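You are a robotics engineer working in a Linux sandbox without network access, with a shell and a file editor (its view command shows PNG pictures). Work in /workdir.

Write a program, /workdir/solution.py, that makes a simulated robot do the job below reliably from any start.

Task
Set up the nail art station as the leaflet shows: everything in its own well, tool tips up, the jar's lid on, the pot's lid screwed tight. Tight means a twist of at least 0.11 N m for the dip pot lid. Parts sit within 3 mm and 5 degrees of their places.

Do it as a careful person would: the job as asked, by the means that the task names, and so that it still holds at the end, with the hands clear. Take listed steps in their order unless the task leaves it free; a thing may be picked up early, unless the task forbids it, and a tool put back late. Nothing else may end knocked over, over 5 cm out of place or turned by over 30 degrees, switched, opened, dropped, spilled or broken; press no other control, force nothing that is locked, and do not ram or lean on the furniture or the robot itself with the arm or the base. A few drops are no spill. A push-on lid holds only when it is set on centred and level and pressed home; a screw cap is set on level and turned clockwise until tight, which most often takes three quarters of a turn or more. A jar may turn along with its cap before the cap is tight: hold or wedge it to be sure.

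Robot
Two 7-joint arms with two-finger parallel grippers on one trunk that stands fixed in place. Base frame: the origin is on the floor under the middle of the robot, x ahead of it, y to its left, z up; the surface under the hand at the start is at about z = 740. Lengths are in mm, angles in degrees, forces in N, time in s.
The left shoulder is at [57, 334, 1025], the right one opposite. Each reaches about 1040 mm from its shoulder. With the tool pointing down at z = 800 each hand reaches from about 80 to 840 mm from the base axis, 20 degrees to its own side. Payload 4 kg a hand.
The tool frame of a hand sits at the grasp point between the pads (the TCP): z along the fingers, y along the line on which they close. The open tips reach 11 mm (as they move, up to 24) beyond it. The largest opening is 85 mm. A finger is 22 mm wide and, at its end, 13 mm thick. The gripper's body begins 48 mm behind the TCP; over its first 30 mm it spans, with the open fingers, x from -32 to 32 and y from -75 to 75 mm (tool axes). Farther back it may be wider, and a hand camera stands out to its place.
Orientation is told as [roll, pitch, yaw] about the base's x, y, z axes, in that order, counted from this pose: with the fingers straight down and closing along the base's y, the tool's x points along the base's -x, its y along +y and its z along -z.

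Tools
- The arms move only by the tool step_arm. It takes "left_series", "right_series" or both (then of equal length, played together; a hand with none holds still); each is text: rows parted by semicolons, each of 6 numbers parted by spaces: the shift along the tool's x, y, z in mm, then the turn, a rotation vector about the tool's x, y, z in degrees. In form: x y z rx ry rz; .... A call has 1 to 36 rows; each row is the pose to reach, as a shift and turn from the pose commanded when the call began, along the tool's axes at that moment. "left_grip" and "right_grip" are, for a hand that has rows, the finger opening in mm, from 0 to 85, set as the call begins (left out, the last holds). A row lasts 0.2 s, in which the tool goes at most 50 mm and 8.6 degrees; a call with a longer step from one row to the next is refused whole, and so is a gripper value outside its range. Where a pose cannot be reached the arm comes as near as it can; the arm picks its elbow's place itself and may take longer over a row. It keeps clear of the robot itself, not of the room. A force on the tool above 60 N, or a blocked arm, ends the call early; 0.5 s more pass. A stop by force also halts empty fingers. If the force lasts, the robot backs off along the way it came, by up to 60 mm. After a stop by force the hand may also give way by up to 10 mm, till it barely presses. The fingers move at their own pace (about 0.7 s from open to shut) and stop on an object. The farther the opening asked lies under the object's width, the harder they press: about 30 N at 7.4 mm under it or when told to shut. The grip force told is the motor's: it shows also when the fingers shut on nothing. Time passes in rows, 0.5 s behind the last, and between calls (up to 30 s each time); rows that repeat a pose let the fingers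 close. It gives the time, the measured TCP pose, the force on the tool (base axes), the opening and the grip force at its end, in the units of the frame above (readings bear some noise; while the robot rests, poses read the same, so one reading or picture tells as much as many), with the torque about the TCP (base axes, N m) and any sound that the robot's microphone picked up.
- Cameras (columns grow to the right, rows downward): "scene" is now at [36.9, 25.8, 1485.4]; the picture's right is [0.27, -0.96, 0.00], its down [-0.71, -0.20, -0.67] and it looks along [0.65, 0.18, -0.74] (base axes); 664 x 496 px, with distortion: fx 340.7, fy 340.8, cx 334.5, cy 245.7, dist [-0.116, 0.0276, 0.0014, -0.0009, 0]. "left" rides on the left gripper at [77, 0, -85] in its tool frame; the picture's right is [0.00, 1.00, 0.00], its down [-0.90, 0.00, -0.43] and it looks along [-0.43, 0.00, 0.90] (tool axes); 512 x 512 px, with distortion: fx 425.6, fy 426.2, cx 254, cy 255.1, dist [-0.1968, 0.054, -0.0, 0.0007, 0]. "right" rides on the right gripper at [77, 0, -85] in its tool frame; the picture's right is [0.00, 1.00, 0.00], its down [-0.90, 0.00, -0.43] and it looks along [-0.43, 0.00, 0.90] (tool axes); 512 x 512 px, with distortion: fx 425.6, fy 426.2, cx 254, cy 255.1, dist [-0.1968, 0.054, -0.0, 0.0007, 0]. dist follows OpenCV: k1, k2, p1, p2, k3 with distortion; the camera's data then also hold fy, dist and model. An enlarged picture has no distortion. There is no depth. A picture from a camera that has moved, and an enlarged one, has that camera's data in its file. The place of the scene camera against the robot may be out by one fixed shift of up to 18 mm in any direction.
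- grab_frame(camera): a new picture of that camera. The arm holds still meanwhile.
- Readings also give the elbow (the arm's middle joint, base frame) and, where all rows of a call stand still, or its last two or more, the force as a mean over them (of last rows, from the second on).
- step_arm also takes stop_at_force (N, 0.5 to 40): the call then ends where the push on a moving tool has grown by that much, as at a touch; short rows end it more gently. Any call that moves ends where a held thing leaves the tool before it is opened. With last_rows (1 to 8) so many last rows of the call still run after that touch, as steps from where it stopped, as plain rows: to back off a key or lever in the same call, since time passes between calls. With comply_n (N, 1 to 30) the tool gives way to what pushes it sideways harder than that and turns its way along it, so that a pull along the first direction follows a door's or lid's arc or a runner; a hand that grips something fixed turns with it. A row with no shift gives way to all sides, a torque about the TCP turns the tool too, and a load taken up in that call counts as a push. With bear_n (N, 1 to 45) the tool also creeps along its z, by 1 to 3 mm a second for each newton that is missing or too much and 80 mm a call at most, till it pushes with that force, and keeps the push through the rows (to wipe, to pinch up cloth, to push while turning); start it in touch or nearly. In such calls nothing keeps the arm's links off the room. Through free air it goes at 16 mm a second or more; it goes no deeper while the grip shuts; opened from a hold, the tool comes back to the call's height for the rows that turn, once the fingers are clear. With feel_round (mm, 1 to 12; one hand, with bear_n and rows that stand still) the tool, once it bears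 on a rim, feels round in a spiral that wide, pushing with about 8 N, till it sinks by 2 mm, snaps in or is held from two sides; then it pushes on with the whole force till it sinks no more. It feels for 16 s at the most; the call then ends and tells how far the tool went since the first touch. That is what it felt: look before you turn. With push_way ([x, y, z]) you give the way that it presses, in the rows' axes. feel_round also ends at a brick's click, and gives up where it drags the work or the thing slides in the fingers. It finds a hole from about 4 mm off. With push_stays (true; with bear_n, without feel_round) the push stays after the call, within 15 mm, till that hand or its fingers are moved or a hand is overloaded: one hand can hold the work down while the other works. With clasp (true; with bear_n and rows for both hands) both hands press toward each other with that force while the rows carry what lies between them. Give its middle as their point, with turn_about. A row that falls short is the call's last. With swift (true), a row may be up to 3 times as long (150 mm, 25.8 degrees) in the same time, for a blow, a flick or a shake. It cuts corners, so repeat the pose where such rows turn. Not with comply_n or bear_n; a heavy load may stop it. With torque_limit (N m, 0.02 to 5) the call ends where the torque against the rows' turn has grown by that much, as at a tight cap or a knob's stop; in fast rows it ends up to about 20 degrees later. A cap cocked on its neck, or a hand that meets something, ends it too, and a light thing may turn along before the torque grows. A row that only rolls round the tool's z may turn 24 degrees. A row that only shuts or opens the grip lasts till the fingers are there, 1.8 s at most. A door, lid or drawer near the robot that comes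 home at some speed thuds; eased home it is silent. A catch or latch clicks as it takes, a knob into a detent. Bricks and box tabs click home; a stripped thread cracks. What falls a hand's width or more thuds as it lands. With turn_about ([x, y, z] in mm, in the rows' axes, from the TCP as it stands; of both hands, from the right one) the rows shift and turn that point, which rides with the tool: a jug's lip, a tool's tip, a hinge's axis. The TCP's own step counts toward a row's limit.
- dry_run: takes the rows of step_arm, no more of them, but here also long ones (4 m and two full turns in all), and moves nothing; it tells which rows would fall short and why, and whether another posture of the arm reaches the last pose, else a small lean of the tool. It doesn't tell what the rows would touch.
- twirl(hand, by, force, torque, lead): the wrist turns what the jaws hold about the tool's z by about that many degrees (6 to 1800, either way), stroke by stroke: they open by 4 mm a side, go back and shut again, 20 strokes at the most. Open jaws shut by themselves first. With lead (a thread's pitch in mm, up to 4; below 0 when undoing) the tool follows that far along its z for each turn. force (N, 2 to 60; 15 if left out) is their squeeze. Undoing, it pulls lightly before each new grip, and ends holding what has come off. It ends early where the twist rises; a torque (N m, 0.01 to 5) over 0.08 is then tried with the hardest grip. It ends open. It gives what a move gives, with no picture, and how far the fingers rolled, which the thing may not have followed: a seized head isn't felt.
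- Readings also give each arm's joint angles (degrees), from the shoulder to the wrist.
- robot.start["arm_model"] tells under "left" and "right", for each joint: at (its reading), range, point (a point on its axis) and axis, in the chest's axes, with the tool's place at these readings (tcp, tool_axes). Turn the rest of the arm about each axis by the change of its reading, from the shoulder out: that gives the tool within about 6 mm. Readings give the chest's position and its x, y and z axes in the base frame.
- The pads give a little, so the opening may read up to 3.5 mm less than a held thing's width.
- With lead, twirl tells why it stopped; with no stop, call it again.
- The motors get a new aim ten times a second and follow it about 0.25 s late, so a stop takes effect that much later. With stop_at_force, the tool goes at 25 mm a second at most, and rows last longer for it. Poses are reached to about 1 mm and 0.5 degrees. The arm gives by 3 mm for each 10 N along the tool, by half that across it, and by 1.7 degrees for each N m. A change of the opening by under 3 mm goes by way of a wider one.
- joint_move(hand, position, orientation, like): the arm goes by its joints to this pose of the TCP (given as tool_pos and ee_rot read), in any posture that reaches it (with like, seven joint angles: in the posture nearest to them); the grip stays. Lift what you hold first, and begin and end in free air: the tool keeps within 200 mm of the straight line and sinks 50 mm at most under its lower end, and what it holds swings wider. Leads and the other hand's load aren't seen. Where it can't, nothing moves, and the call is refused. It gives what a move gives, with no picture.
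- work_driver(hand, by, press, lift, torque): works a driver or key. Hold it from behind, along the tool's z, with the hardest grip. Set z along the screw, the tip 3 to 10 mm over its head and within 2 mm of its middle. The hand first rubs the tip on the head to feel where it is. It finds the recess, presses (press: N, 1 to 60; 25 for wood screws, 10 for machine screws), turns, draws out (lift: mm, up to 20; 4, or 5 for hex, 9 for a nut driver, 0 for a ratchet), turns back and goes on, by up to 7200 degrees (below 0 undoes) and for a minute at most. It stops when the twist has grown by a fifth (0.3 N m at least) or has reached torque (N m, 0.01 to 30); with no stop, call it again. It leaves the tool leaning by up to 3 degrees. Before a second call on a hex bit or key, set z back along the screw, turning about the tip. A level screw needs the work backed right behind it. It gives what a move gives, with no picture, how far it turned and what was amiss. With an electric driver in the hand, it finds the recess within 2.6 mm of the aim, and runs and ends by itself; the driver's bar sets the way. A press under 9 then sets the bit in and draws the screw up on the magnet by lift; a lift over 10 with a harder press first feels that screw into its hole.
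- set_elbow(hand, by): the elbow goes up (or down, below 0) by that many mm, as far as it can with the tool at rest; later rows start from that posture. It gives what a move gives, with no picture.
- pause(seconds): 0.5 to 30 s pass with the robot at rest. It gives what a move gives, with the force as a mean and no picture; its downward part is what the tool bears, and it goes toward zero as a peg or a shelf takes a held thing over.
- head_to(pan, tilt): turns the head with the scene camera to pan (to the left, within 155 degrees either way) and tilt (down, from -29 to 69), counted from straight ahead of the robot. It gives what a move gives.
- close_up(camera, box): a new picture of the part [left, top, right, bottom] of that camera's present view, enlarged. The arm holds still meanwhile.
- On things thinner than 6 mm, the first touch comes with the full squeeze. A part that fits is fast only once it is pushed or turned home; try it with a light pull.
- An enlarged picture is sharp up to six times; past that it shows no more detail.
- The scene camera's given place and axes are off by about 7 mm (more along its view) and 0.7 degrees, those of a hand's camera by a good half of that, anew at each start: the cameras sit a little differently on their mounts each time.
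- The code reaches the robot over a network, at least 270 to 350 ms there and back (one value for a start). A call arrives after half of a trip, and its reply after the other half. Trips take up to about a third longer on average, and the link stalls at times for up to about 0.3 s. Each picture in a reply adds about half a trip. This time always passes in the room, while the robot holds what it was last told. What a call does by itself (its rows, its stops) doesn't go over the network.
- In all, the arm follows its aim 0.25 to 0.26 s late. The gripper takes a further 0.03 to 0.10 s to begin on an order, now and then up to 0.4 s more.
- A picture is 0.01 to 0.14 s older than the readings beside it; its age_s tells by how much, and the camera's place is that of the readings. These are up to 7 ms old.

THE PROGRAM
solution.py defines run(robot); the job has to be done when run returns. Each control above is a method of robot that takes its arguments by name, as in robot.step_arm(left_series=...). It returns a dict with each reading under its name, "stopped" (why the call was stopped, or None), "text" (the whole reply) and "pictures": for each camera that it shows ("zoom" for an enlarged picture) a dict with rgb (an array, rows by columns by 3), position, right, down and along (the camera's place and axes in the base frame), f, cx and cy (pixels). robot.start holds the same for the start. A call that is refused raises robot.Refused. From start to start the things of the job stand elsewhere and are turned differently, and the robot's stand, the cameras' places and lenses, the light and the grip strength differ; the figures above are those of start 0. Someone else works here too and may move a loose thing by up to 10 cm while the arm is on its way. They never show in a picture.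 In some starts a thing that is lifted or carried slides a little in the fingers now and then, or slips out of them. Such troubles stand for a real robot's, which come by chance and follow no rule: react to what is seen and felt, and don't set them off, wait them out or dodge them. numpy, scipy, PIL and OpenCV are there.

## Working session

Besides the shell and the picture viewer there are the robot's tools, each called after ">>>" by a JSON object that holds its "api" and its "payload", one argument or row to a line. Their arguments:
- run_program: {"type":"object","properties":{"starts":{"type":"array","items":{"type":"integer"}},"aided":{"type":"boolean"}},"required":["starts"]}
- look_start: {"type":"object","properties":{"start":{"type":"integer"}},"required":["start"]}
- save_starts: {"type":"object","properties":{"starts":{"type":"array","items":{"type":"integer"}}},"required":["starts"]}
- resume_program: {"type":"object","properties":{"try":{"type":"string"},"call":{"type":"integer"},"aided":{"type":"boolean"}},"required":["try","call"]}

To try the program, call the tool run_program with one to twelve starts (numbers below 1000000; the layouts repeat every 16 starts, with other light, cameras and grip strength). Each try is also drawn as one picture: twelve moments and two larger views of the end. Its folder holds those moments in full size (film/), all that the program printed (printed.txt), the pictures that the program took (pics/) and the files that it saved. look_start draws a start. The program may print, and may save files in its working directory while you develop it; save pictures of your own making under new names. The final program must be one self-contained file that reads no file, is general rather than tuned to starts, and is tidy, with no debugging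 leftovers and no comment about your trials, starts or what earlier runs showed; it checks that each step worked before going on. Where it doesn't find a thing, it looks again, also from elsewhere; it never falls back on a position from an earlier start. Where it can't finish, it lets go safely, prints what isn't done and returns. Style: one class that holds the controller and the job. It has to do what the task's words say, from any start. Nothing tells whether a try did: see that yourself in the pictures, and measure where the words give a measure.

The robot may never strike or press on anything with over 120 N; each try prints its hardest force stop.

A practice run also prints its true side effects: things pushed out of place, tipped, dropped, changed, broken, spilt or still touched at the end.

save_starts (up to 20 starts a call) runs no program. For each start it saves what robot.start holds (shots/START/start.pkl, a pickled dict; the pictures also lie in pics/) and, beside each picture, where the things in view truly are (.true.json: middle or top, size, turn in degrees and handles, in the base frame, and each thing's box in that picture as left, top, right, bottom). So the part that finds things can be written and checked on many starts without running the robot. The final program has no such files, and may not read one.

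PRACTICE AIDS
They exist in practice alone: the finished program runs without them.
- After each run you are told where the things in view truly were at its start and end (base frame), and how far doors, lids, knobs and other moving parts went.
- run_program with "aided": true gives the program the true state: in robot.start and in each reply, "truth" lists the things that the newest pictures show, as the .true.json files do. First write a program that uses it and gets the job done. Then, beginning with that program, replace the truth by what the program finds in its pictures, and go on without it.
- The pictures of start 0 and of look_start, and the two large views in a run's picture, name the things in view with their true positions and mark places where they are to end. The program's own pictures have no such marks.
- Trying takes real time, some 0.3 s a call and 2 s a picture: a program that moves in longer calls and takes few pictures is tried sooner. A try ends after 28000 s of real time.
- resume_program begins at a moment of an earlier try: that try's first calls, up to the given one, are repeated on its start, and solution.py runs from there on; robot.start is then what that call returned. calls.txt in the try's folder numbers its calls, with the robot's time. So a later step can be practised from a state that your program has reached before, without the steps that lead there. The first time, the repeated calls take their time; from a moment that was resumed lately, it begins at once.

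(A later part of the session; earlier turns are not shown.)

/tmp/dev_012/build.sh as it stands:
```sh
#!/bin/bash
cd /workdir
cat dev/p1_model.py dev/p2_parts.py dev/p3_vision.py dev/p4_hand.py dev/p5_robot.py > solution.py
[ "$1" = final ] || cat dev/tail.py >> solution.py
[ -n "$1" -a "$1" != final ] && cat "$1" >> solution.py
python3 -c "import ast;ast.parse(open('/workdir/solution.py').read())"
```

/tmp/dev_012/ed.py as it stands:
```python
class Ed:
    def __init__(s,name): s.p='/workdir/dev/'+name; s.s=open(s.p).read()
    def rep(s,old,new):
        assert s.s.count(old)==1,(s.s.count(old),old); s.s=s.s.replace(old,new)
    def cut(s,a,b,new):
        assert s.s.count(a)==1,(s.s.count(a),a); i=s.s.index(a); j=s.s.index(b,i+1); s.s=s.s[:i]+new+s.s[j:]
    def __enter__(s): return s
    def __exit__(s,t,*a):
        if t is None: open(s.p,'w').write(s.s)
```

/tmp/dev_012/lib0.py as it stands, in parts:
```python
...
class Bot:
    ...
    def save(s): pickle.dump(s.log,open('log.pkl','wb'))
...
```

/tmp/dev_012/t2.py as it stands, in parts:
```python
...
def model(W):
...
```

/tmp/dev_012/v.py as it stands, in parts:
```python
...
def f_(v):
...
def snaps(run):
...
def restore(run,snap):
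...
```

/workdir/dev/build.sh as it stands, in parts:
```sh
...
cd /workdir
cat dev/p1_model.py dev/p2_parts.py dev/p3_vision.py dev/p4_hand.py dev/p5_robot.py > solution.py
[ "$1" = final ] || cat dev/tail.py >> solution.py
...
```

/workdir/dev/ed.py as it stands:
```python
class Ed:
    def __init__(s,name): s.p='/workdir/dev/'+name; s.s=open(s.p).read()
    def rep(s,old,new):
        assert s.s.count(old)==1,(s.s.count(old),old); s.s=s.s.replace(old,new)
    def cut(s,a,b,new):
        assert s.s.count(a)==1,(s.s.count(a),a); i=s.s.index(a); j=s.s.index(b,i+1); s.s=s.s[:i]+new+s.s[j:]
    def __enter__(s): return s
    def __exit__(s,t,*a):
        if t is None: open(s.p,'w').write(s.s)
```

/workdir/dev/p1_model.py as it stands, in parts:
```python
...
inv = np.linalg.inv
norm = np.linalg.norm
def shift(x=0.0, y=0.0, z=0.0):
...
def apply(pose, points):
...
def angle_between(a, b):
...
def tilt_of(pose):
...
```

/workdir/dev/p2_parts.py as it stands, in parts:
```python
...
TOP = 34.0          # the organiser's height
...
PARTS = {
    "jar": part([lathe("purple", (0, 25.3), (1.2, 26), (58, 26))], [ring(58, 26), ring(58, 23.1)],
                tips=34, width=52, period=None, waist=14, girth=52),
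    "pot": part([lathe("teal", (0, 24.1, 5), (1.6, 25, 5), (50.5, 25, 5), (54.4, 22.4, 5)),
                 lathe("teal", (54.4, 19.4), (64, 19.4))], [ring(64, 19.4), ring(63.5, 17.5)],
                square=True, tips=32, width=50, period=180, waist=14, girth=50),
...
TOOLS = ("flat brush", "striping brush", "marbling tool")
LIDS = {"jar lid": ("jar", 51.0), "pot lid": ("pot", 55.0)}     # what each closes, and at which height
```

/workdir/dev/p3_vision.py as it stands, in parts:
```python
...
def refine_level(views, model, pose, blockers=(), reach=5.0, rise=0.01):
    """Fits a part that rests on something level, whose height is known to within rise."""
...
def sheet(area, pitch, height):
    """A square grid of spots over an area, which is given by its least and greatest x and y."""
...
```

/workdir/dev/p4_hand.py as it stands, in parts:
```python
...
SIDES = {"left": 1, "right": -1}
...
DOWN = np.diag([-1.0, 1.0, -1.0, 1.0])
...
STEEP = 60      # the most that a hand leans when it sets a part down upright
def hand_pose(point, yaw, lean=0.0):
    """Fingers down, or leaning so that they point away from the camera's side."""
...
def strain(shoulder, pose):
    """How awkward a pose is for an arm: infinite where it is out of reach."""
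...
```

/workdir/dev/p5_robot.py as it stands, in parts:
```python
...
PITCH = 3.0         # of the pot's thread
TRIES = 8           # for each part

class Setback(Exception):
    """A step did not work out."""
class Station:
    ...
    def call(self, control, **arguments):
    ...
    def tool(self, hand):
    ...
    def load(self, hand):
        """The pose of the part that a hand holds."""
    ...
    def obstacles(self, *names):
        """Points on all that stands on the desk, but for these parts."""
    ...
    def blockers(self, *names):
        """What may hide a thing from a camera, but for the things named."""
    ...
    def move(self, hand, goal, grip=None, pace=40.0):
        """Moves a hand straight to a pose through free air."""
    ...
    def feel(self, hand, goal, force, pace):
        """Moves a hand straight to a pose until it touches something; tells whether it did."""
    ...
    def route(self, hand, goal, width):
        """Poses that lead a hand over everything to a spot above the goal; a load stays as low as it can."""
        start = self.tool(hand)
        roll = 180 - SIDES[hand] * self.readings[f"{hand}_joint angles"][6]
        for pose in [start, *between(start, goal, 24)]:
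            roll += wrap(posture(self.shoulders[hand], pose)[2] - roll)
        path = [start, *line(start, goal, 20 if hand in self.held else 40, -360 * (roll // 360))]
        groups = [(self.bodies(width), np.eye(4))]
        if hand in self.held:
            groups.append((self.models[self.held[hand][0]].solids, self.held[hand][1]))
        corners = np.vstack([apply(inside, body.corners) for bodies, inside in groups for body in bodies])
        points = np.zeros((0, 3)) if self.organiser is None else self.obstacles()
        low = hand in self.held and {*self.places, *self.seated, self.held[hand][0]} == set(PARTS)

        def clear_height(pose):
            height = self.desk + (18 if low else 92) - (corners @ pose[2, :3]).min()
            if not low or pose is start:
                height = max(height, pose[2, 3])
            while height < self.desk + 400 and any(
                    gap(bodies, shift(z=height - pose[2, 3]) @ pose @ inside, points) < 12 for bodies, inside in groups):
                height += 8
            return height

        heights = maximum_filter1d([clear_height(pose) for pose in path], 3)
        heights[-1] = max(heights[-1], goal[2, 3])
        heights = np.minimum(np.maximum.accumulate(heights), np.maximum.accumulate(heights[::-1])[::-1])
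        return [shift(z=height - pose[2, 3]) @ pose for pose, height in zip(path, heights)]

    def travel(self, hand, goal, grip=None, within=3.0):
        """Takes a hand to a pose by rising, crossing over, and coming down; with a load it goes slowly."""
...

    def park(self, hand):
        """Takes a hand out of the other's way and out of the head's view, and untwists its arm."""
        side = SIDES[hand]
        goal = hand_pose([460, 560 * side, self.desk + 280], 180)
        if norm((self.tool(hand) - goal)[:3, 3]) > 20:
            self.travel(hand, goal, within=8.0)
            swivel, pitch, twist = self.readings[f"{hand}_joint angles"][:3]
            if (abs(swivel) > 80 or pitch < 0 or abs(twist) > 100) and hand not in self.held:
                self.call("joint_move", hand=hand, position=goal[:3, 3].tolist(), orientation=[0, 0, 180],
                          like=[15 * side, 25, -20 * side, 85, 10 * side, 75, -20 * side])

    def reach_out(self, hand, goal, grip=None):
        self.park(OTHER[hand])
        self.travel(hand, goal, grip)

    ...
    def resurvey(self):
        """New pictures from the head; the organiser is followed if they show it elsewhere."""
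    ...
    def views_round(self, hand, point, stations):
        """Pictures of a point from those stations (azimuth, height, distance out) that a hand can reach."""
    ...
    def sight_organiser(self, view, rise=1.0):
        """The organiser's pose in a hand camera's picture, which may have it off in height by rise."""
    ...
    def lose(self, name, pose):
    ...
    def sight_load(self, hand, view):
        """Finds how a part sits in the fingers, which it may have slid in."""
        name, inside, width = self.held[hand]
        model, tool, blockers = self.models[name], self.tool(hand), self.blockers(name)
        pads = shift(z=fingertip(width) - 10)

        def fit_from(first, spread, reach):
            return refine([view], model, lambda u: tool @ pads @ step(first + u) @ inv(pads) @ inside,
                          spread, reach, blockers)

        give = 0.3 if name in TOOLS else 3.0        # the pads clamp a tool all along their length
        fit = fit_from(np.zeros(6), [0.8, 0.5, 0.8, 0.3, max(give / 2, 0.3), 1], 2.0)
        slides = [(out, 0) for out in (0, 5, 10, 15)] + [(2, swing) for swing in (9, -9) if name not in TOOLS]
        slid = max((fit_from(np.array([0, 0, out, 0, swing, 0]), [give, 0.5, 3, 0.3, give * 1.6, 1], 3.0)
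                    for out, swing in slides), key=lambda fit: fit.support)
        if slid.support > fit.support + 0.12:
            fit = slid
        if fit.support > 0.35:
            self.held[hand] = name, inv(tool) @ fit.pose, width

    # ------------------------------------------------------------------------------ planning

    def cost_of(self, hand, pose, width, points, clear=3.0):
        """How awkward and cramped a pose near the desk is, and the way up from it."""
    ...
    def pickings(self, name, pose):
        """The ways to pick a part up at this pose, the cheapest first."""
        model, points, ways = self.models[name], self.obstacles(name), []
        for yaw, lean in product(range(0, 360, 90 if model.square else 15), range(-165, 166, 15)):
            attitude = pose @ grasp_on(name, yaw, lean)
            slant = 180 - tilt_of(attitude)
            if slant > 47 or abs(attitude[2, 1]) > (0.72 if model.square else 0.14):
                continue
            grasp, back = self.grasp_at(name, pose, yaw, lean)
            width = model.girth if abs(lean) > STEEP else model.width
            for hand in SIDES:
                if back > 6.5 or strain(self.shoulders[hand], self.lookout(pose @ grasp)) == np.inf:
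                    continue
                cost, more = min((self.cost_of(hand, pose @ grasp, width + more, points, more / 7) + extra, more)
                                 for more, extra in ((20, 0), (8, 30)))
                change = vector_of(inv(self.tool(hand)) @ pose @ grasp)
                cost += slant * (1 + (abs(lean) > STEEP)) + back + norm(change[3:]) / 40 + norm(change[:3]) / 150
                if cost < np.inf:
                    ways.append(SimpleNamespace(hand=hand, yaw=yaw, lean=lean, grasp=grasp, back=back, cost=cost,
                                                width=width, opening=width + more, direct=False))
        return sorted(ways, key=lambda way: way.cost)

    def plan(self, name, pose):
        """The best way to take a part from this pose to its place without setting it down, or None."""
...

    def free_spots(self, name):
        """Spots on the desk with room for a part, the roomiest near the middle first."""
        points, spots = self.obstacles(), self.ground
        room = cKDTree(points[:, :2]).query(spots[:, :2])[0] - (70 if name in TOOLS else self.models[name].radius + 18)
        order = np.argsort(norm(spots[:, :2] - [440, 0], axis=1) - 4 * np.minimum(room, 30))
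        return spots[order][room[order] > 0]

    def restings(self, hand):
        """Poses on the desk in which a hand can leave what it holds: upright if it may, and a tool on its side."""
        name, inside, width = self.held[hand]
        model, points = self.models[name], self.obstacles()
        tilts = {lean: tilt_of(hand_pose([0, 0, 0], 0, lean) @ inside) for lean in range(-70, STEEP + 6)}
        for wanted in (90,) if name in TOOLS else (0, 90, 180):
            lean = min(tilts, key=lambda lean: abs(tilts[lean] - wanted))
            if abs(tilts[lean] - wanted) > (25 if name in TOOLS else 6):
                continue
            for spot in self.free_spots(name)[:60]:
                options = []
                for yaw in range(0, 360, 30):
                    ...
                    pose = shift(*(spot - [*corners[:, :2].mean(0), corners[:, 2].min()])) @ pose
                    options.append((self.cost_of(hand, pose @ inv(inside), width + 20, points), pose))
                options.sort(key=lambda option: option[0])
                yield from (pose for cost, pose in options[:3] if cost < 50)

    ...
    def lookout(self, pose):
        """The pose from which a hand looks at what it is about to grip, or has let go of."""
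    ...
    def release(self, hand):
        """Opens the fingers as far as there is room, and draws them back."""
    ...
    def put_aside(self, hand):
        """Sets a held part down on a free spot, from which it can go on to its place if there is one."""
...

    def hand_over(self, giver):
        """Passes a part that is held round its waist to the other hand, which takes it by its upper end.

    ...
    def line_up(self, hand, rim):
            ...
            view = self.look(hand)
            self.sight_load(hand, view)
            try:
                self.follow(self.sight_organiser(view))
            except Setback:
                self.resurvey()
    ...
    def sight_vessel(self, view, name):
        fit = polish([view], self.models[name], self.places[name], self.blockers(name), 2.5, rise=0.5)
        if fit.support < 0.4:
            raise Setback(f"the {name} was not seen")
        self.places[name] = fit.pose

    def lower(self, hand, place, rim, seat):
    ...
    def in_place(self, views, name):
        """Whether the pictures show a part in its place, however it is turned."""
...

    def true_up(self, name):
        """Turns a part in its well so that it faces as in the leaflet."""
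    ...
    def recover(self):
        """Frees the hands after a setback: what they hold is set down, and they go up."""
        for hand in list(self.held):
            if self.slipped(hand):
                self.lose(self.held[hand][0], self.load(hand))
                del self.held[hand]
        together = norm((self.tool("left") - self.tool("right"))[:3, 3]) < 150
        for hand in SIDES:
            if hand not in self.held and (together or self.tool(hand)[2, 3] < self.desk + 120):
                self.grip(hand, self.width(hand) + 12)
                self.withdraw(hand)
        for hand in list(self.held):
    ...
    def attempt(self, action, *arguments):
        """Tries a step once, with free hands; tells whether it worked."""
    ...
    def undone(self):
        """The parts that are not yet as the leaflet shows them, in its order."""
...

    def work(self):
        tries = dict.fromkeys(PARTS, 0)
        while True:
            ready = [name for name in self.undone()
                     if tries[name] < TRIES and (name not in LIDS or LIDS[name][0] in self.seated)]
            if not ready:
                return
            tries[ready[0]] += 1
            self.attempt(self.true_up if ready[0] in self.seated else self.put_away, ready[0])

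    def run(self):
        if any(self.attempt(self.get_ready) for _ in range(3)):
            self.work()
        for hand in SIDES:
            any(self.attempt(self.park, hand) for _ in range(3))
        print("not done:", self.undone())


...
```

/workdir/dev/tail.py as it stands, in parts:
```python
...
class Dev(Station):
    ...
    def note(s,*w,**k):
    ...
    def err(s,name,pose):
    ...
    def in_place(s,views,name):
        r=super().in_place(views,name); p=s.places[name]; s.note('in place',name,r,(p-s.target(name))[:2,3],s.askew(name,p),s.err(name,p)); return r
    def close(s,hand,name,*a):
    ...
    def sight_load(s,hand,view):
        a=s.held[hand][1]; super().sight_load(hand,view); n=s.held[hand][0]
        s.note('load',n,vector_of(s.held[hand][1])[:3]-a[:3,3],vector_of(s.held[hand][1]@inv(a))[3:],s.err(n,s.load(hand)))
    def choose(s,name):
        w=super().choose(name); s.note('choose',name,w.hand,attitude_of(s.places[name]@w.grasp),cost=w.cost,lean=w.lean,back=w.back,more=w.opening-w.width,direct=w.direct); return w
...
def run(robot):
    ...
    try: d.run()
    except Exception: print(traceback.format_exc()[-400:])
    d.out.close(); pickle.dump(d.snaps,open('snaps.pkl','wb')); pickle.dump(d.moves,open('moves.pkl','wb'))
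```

View /tmp/a.png

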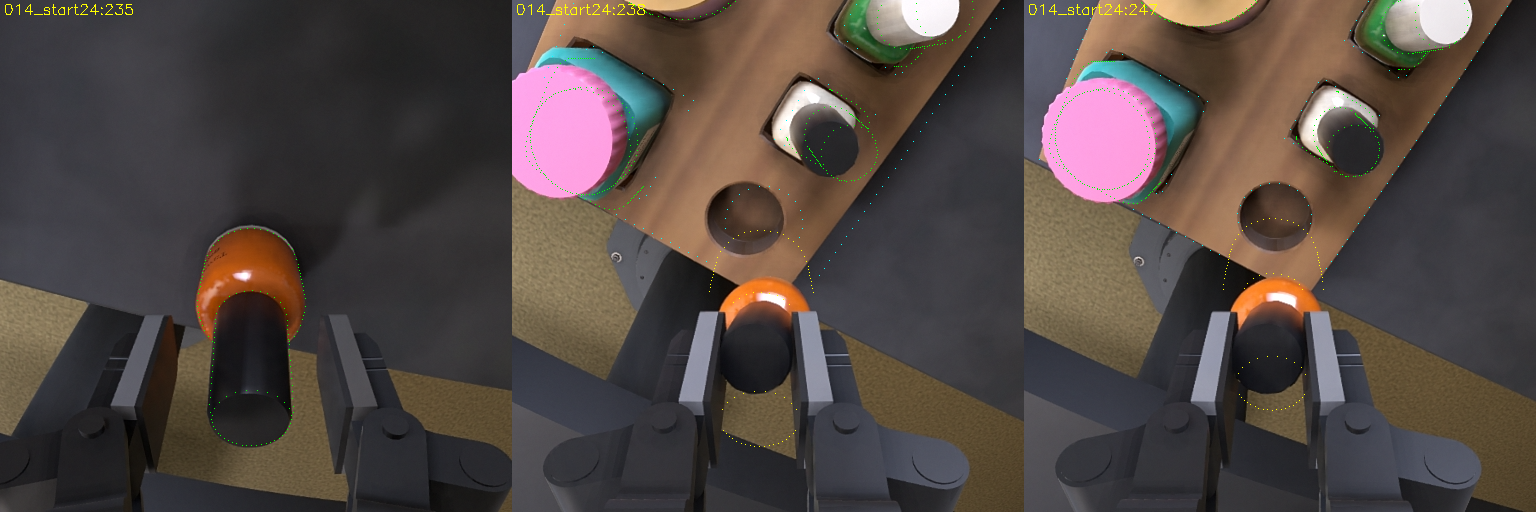

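```bash
cd /workdir; cat > /tmp/t.py <<'E'
exec(open('/workdir/dev/v.py').read())
import matplotlib; matplotlib.use('Agg'); import matplotlib.pyplot as P
E
python /tmp/t.py 2>&1 | tail -1; cat > dev/t19.py <<'E'
exec(open('/workdir/dev/v.py').read())
run='014_start16'
s=[s for s in snaps(run) if s['n']==112][0]
st,vs=restore(run,s)
im=np.zeros((700,1200,3),np.uint8)
def px(p): return (int(600-p[1]),int(950-p[0]))
for p in st.obstacles(): cv2.circle(im,px(p),1,(255,255,255),-1)
for p in st.ground: cv2.circle(im,px(p),2,(80,80,255),-1)
f=st.free_spots('pot lid')
for i,p in enumerate(f): cv2.circle(im,px(p),4,(255,0,0) if i<30 else (0,255,0),-1)
for p in sheet((250,900,-560,600),20,740).reshape(-1,3):
    if all(min(strain(st.shoulders[h],st.lookout(hand_pose(p+[0,0,25],y)))+strain(st.shoulders[h],hand_pose(p+[0,0,25],y)) for y in range(0,360,30))<60 for h in SIDES): cv2.circle(im,px(p),7,(255,255,0),1)
Image.fromarray(im).save('/tmp/a.png')
E
python dev/t19.py; cat dev/t11.py
```

```text
ModuleNotFoundError: No module named 'matplotlib'
exec(open('/workdir/dev/v.py').read())
import glob
for s in range(16):
    t={}
    for f in glob.glob(f'shots/{s}/pics/*.true.json'): t.update({a['name']:a for a in json.load(open(f))['things']})
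    tp=true_poses(t.values()); st=mock(s); st.organiser=tp['organiser']
    miss=[n for n in PARTS if n not in tp]
    st.places=dict((n,tp[n]) for n in PARTS if n in tp)
    r=t.get('brush rest'); st.rest=shift(*r['centre'][:2],740)@turn(z=r['yaw']+90) if r else shift(0,0,0)
    st.ground=sheet((330,760,-300,560),20,740).reshape(-1,3)
    out=[]
    for n in PARTS:
        t0=time.time()
        if n in tp:
          try:
            w=st.choose(n); a=attitude_of(st.places[n]@w.grasp).round()
            if w.cost>45 or not w.direct or a[1]: out.append('%s %s %s %.0f %s'%(n,w.hand,a[:2],w.cost,'RELAY' if not w.direct else ''))
          except Setback as e: out.append('%s FAIL %d'%(n,len(st.pickings(n,tp[n]))))
        st.places[n]=st.target(n)
    print(s,miss,out)
```

View /tmp/a.png

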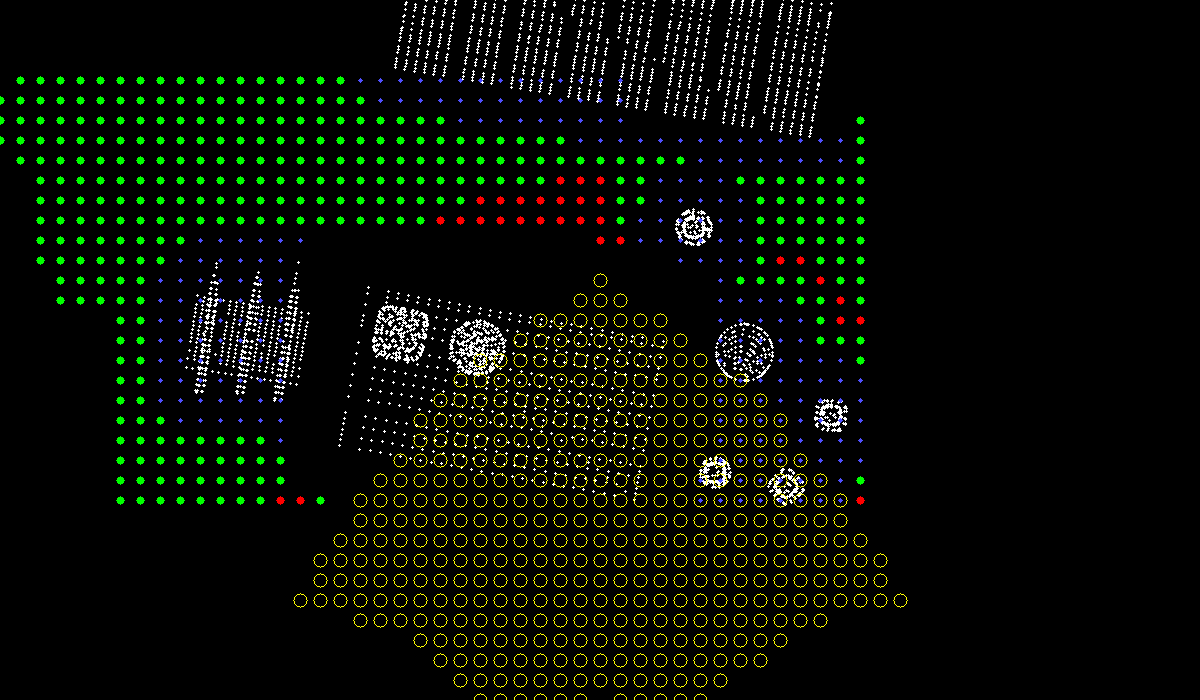

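```bash
cd /workdir/dev; cat > /tmp/e.py <<'E'
exec(open('/workdir/dev/ed.py').read())
with Ed('p5_robot.py') as e:
    e.rep("""            groups.append((self.models[self.held[hand][0]].solids, self.held[hand][1]))
        corners""","""            name, inside, _ = self.held[hand]
            groups += [(self.models[name].solids, shift(z=slide) @ inside) for slide in (0, SLIDE)]
        corners""")
    e.rep("""        low = hand in self.held and {*self.places, *self.seated, self.held[hand][0]} == set(PARTS)
""","""        low = (hand in self.held and {*self.places, *self.seated, name} == set(PARTS)
               and abs(tilt_of(start) - tilt_of(goal)) < 20)
""")
    e.rep("(18 if low else 92)","(8 if low else 92)")
    e.rep("TRIES = 8 ","SLIDE = 16.0        # how far a carried part may slide in the fingers and still clear everything\nTRIES = 8 ")
    e.cut("    def park(self","    def reach_out(",'''    def twisted(self, hand):
        swivel, pitch, twist, _, _, bend, _ = self.readings[f"{hand}_joint angles"]
        return abs(swivel) > 80 or pitch < 0 or abs(twist) > 100 or bend < 0

    def park(self, hand):
        """Takes a hand out of the other's way and out of the head's view, and untwists its arm."""
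        side = SIDES[hand]
        goal = hand_pose([460, 560 * side, self.desk + 280], 180)
        if norm((self.tool(hand) - goal)[:3, 3]) < 20:
            return
        with suppress(Setback):
            self.travel(hand, goal, within=8.0)
        astray = norm((self.tool(hand) - goal)[:3, 3]) > 20
        if (astray or self.twisted(hand)) and hand not in self.held and self.tool(hand)[2, 3] > self.desk + 220:
            self.call("joint_move", hand=hand, position=goal[:3, 3].tolist(), orientation=[0, 0, 180],
                      like=[15 * side, 25, -20 * side, 85, 10 * side, 75, -20 * side])
        elif astray:
            self.move(hand, shift(z=60) @ self.tool(hand))
            raise Setback("an arm could not get out of the way")

''')
    e.cut("        slides = [(out, 0)","        if fit.support > 0.35",'''        slides = [(out, 0) for out in (0, 5, 10, 15)]
        if name not in TOOLS:
            slides += [(2, 9), (2, -9)]
        for enough in (1.0, 0.5):
            if fit.support < enough:
                slid = max((fit_from(np.array([0, 0, out, 0, swing, 0]), [give, 0.5, 3, 0.3, give * 1.6, 1], 3.0)
                            for out, swing in slides), key=lambda fit: fit.support)
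                fit = slid if slid.support > fit.support + 0.12 else fit
            slides = product((0, 7, 14, 21, 28), (0,) if name in TOOLS else range(-40, 41, 10))
''')
    e.rep("""            if slant > 47 or abs(attitude[2, 1]) > (0.72 if model.square else 0.14):
                continue
""","""            if slant > 47 or abs(attitude[2, 1]) > (0.72 if model.square else 0.14):
                continue
            if name in TOOLS and tilt_of(pose) > 80 and abs(lean) <= STEEP:
                continue
""")
    e.cut("    def free_spots(","    def restings(",'''    def free_spots(self, name, upright):
        """Spots with room for a part, well apart, and the roomiest near the middle first.

        An upright part may also stand on the flat stretch of the organiser round the tools' holes.
        """
        levels, points, rated = [self.ground], self.obstacles(), []
        if upright:
            levels.append(apply(self.organiser, [(60, 40, TOP), (100, 40, TOP)]))
        for spots in levels:
            above = points[points[:, 2] > spots[:, 2].max(initial=0) + 2]
            room = cKDTree(above[:, :2]).query(spots[:, :2])[0] - (70 if name in TOOLS else self.models[name].radius + 18)
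            rated += [(4 * min(spare, 30) - norm(spot[:2] - [440, 0]), spot) for spot, spare in zip(spots, room) if spare > 0]
        chosen = []
        for _, spot in sorted(rated, key=lambda pair: -pair[0]):
            if len(chosen) < 40 and all(norm(spot - other) > 25 for other in chosen):
                chosen.append(spot)
        return chosen

''')
    e.rep("for spot in self.free_spots(name)[:60]:","for spot in self.free_spots(name, wanted == 0):")
    e.rep("self.cost_of(hand, pose @ inv(inside), width + 20, points), pose))","self.cost_of(hand, pose @ inv(inside), width + 20, points, clear=1.0), pose))")
    e.rep("options[:3] if cost < 50)","options[:3 if model.square or wanted else 1] if cost < 70)")
    e.rep("""            self.sight_load(hand, view)
            try:""","""            self.sight_load(hand, view)
            if name in LIDS and tilt_of(DOWN @ self.held[hand][1]) > 5:
                raise Setback("it has tilted in the fingers")
            try:""")
    e.rep("""        for hand in list(self.held):
            self.put_aside(hand)

""","""        for hand in list(self.held):
            with suppress(Setback):
                self.put_aside(hand)
            if hand in self.held:
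                self.let_go(hand)
        for hand in filter(self.twisted, SIDES):
            self.park(hand)

""")
    e.rep("""    def hand_over(self, giver):""",'''    def let_go(self, hand):
        """Lowers a held part onto whatever is under it and leaves it there."""
        name = self.held[hand][0]
        self.feel(hand, shift(z=self.desk - self.tool(hand)[2, 3]) @ self.tool(hand), force=3, pace=4)
        self.release(hand)
        self.lose(name, self.places[name])

    def hand_over(self, giver):''')
    e.rep("""    def true_up(self""",'''    def inspect(self):
        """Looks the whole station over from several sides, and takes note of what does not sit in its place."""
        middle = apply(self.organiser, [0, 0, TOP])
        hand, views = "left" if middle[1] > 0 else "right", []
        for view in self.views_round(hand, middle, ((-100, 310, 130), (0, 320, 110), (100, 310, 130), (180, 330, 60))):
            try:
                view.pose = self.organiser @ inv(self.sight_organiser(view)) @ view.pose
            except Setback:
                self.resurvey()
                raise
            views.append(view)
        if not views:
            raise Setback("the station cannot be looked over")
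        for name in [name for name in PARTS if name in self.seated and name in self.places]:
            if not self.in_place(views, name):
                self.lose(name, self.places[name])

    def true_up(self''')
    e.cut("    def work(self):","    def run(self):",'''    def work(self):
        """Puts the parts away in the leaflet's order, until a last look finds nothing that can be bettered."""
        tries, inspected = dict.fromkeys([*PARTS, "inspection"], 0), False
        while True:
            ready = [name for name in self.undone()
                     if tries[name] < TRIES and (name not in LIDS or LIDS[name][0] in self.seated)]
            if ready:
                tries[ready[0]] += 1
                self.attempt(self.true_up if ready[0] in self.seated else self.put_away, ready[0])
                inspected = False
            elif inspected or tries["inspection"] == TRIES:
                return
            else:
                tries["inspection"] += 1
                inspected = self.attempt(self.inspect)

''')
E
python /tmp/e.py; cat > /tmp/t.py <<'E'
exec(open('/workdir/dev/v.py').read())
import time
run='014_start16'
s=[s for s in snaps(run) if s['n']==112][0]
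st,vs=restore(run,s); t=time.time()
poses=list(islice(st.restings('right'),90)); print(len(poses),time.time()-t)
for i,p in enumerate(poses):
    w=st.plan('pot lid',p)
    if w: print(i,f_(p),w.hand,w.cost,time.time()-t); break
run='014_start24'
S=snaps(run)
for n in (238,247,320,335):
    s=[s for s in S if s['n']==n][0]
    st,vs=restore(run,s); t=time.time(); a=st.held['right'][1]
    st.sight_load('right',vs[0]); b=st.held['right'][1]
    tr=s['truth']['amber']
    print(n,(b-a)[:3,3].round(1),tilt_of(st.load('right')).round(1),tr['tilt'],(apply(st.load('right'),[0,0,38])-tr['centre']).round(1),time.time()-t)
E
python /tmp/t.py
```

```text
14 0.8200891017913818
0 [578.0, -6.9, 773.2]@29.6 left 46.80245066539509 2.834829092025757
238 [-25.2   0.4  -0. ] 29.1 26 [1.  2.5 7.2] 4.008317947387695
247 [-31.8  -0.9  -8.8] 30.8 26 [-3.6  0.2  2.8] 3.92097806930542
320 [-26.1   0.3  -6.2] 25.1 26 [-0.7 -0.3  1.9] 2.9061834812164307
335 [ 0.9 -0.7 -0.2] 0.9 0 [-1.5 -0.1  0.8] 0.4252011775970459
```

```bash
cd /workdir/dev; cat > /tmp/e.py <<'E'
exec(open('/workdir/dev/ed.py').read())
with Ed('p5_robot.py') as e:
    e.rep('''"""Finds how a part sits in the fingers, which it may have slid in."""''','''"""Finds how a part sits in the fingers, which it may have slid in; tells by how much it has swung."""''')
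    e.rep("""            self.held[hand] = name, inv(tool) @ fit.pose, width
""","""            self.held[hand] = name, inv(tool) @ fit.pose, width
        return angle_between(inside[:3, 2], self.held[hand][1][:3, 2])
""")
    e.rep("""            self.sight_load(hand, view)
            if name in LIDS and tilt_of(DOWN @ self.held[hand][1]) > 5:
                raise Setback("it has tilted in the fingers")
""","""            if self.sight_load(hand, view) > 5:
                raise Setback("it has swung in the fingers")
""")
    e.rep("""        if fit.support < 0.4:
            raise Setback(f"the {name} was not seen")
""","""        if fit.support < 0.4:
            self.lose(name, self.places[name])
            raise Setback(f"the {name} was not seen")
""")
    e.rep("""        for name in [name for name in PARTS if name in self.seated and name in self.places]:
            if not self.in_place(views, name):
                self.lose(name, self.places[name])
""","""        for name in PARTS:
            shown = name in self.seated and name in self.places and not (name == "jar" and "jar lid" in self.seated)
            if shown and not self.in_place(views, name) and not any(self.in_place([view], name) for view in views):
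                self.lose(name, self.places[name])
""")
with Ed('tail.py') as e:
    e.rep("a=s.held[hand][1]; super().sight_load(hand,view); n","a=s.held[hand][1]; r=super().sight_load(hand,view); n")
    e.rep("s.err(n,s.load(hand)))\n","s.err(n,s.load(hand))); return r\n")
    e.rep("r=super().in_place(views,name); p=s.places[name]; s.note('in place',name,r,","r=super().in_place(views,name); p=s.places[name]; s.note('in place',name,r,refine_level(views,s.models[name],p,s.blockers(name),reach=2).support,")
    e.rep("print(traceback.format_exc()[-400:])","print(traceback.format_exc()[-300:] if 'too many' not in traceback.format_exc() else 'too many')")
E
python /tmp/e.py; ./build.sh; cat > res.py <<'E'
# res.py RUN : setbacks and odd things in a run
import sys,glob,re,collections
for d in sorted(glob.glob('/workdir/runs/%s_start*'%sys.argv[1]),key=lambda d:int(d.split('start')[1])):
    L=[l.rstrip() for l in open(d+'/trace.txt') if not l.startswith('   .')]
    print(d.split('/')[-1],L[-1].split()[:3])
    k=0
    for l in L:
        m=re.match(r'(\d+) \S+ \S+ (.*)',l)
        if not m: continue
        n,b=m.groups(); odd=False
        if b.startswith(('SETBACK','round','SOUND')): odd=True
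        if b.startswith('load'):
            v=[abs(float(x)) for x in re.findall(r'-?\d+\.\d+',b.split('true')[0])]
            odd=max(v)>3.5
        if b.startswith('sight'): odd=float(re.findall(r' (\d+\.\d+) ',b)[0])>8
        if b.startswith('organiser'): odd=max(abs(float(x)) for x in re.findall(r'-?\d+\.\d+',b))>3
        if b.startswith('in place'): odd='False' in b or float(re.findall(r'(?:True|False) (\d\.\d+)',b)[0])<0.5
        if odd:
            k+=1
            if k<int(sys.argv[2]) if len(sys.argv)>2 else k<9: print('  ',n,b[:150])
E
```

```text
(no output)
```

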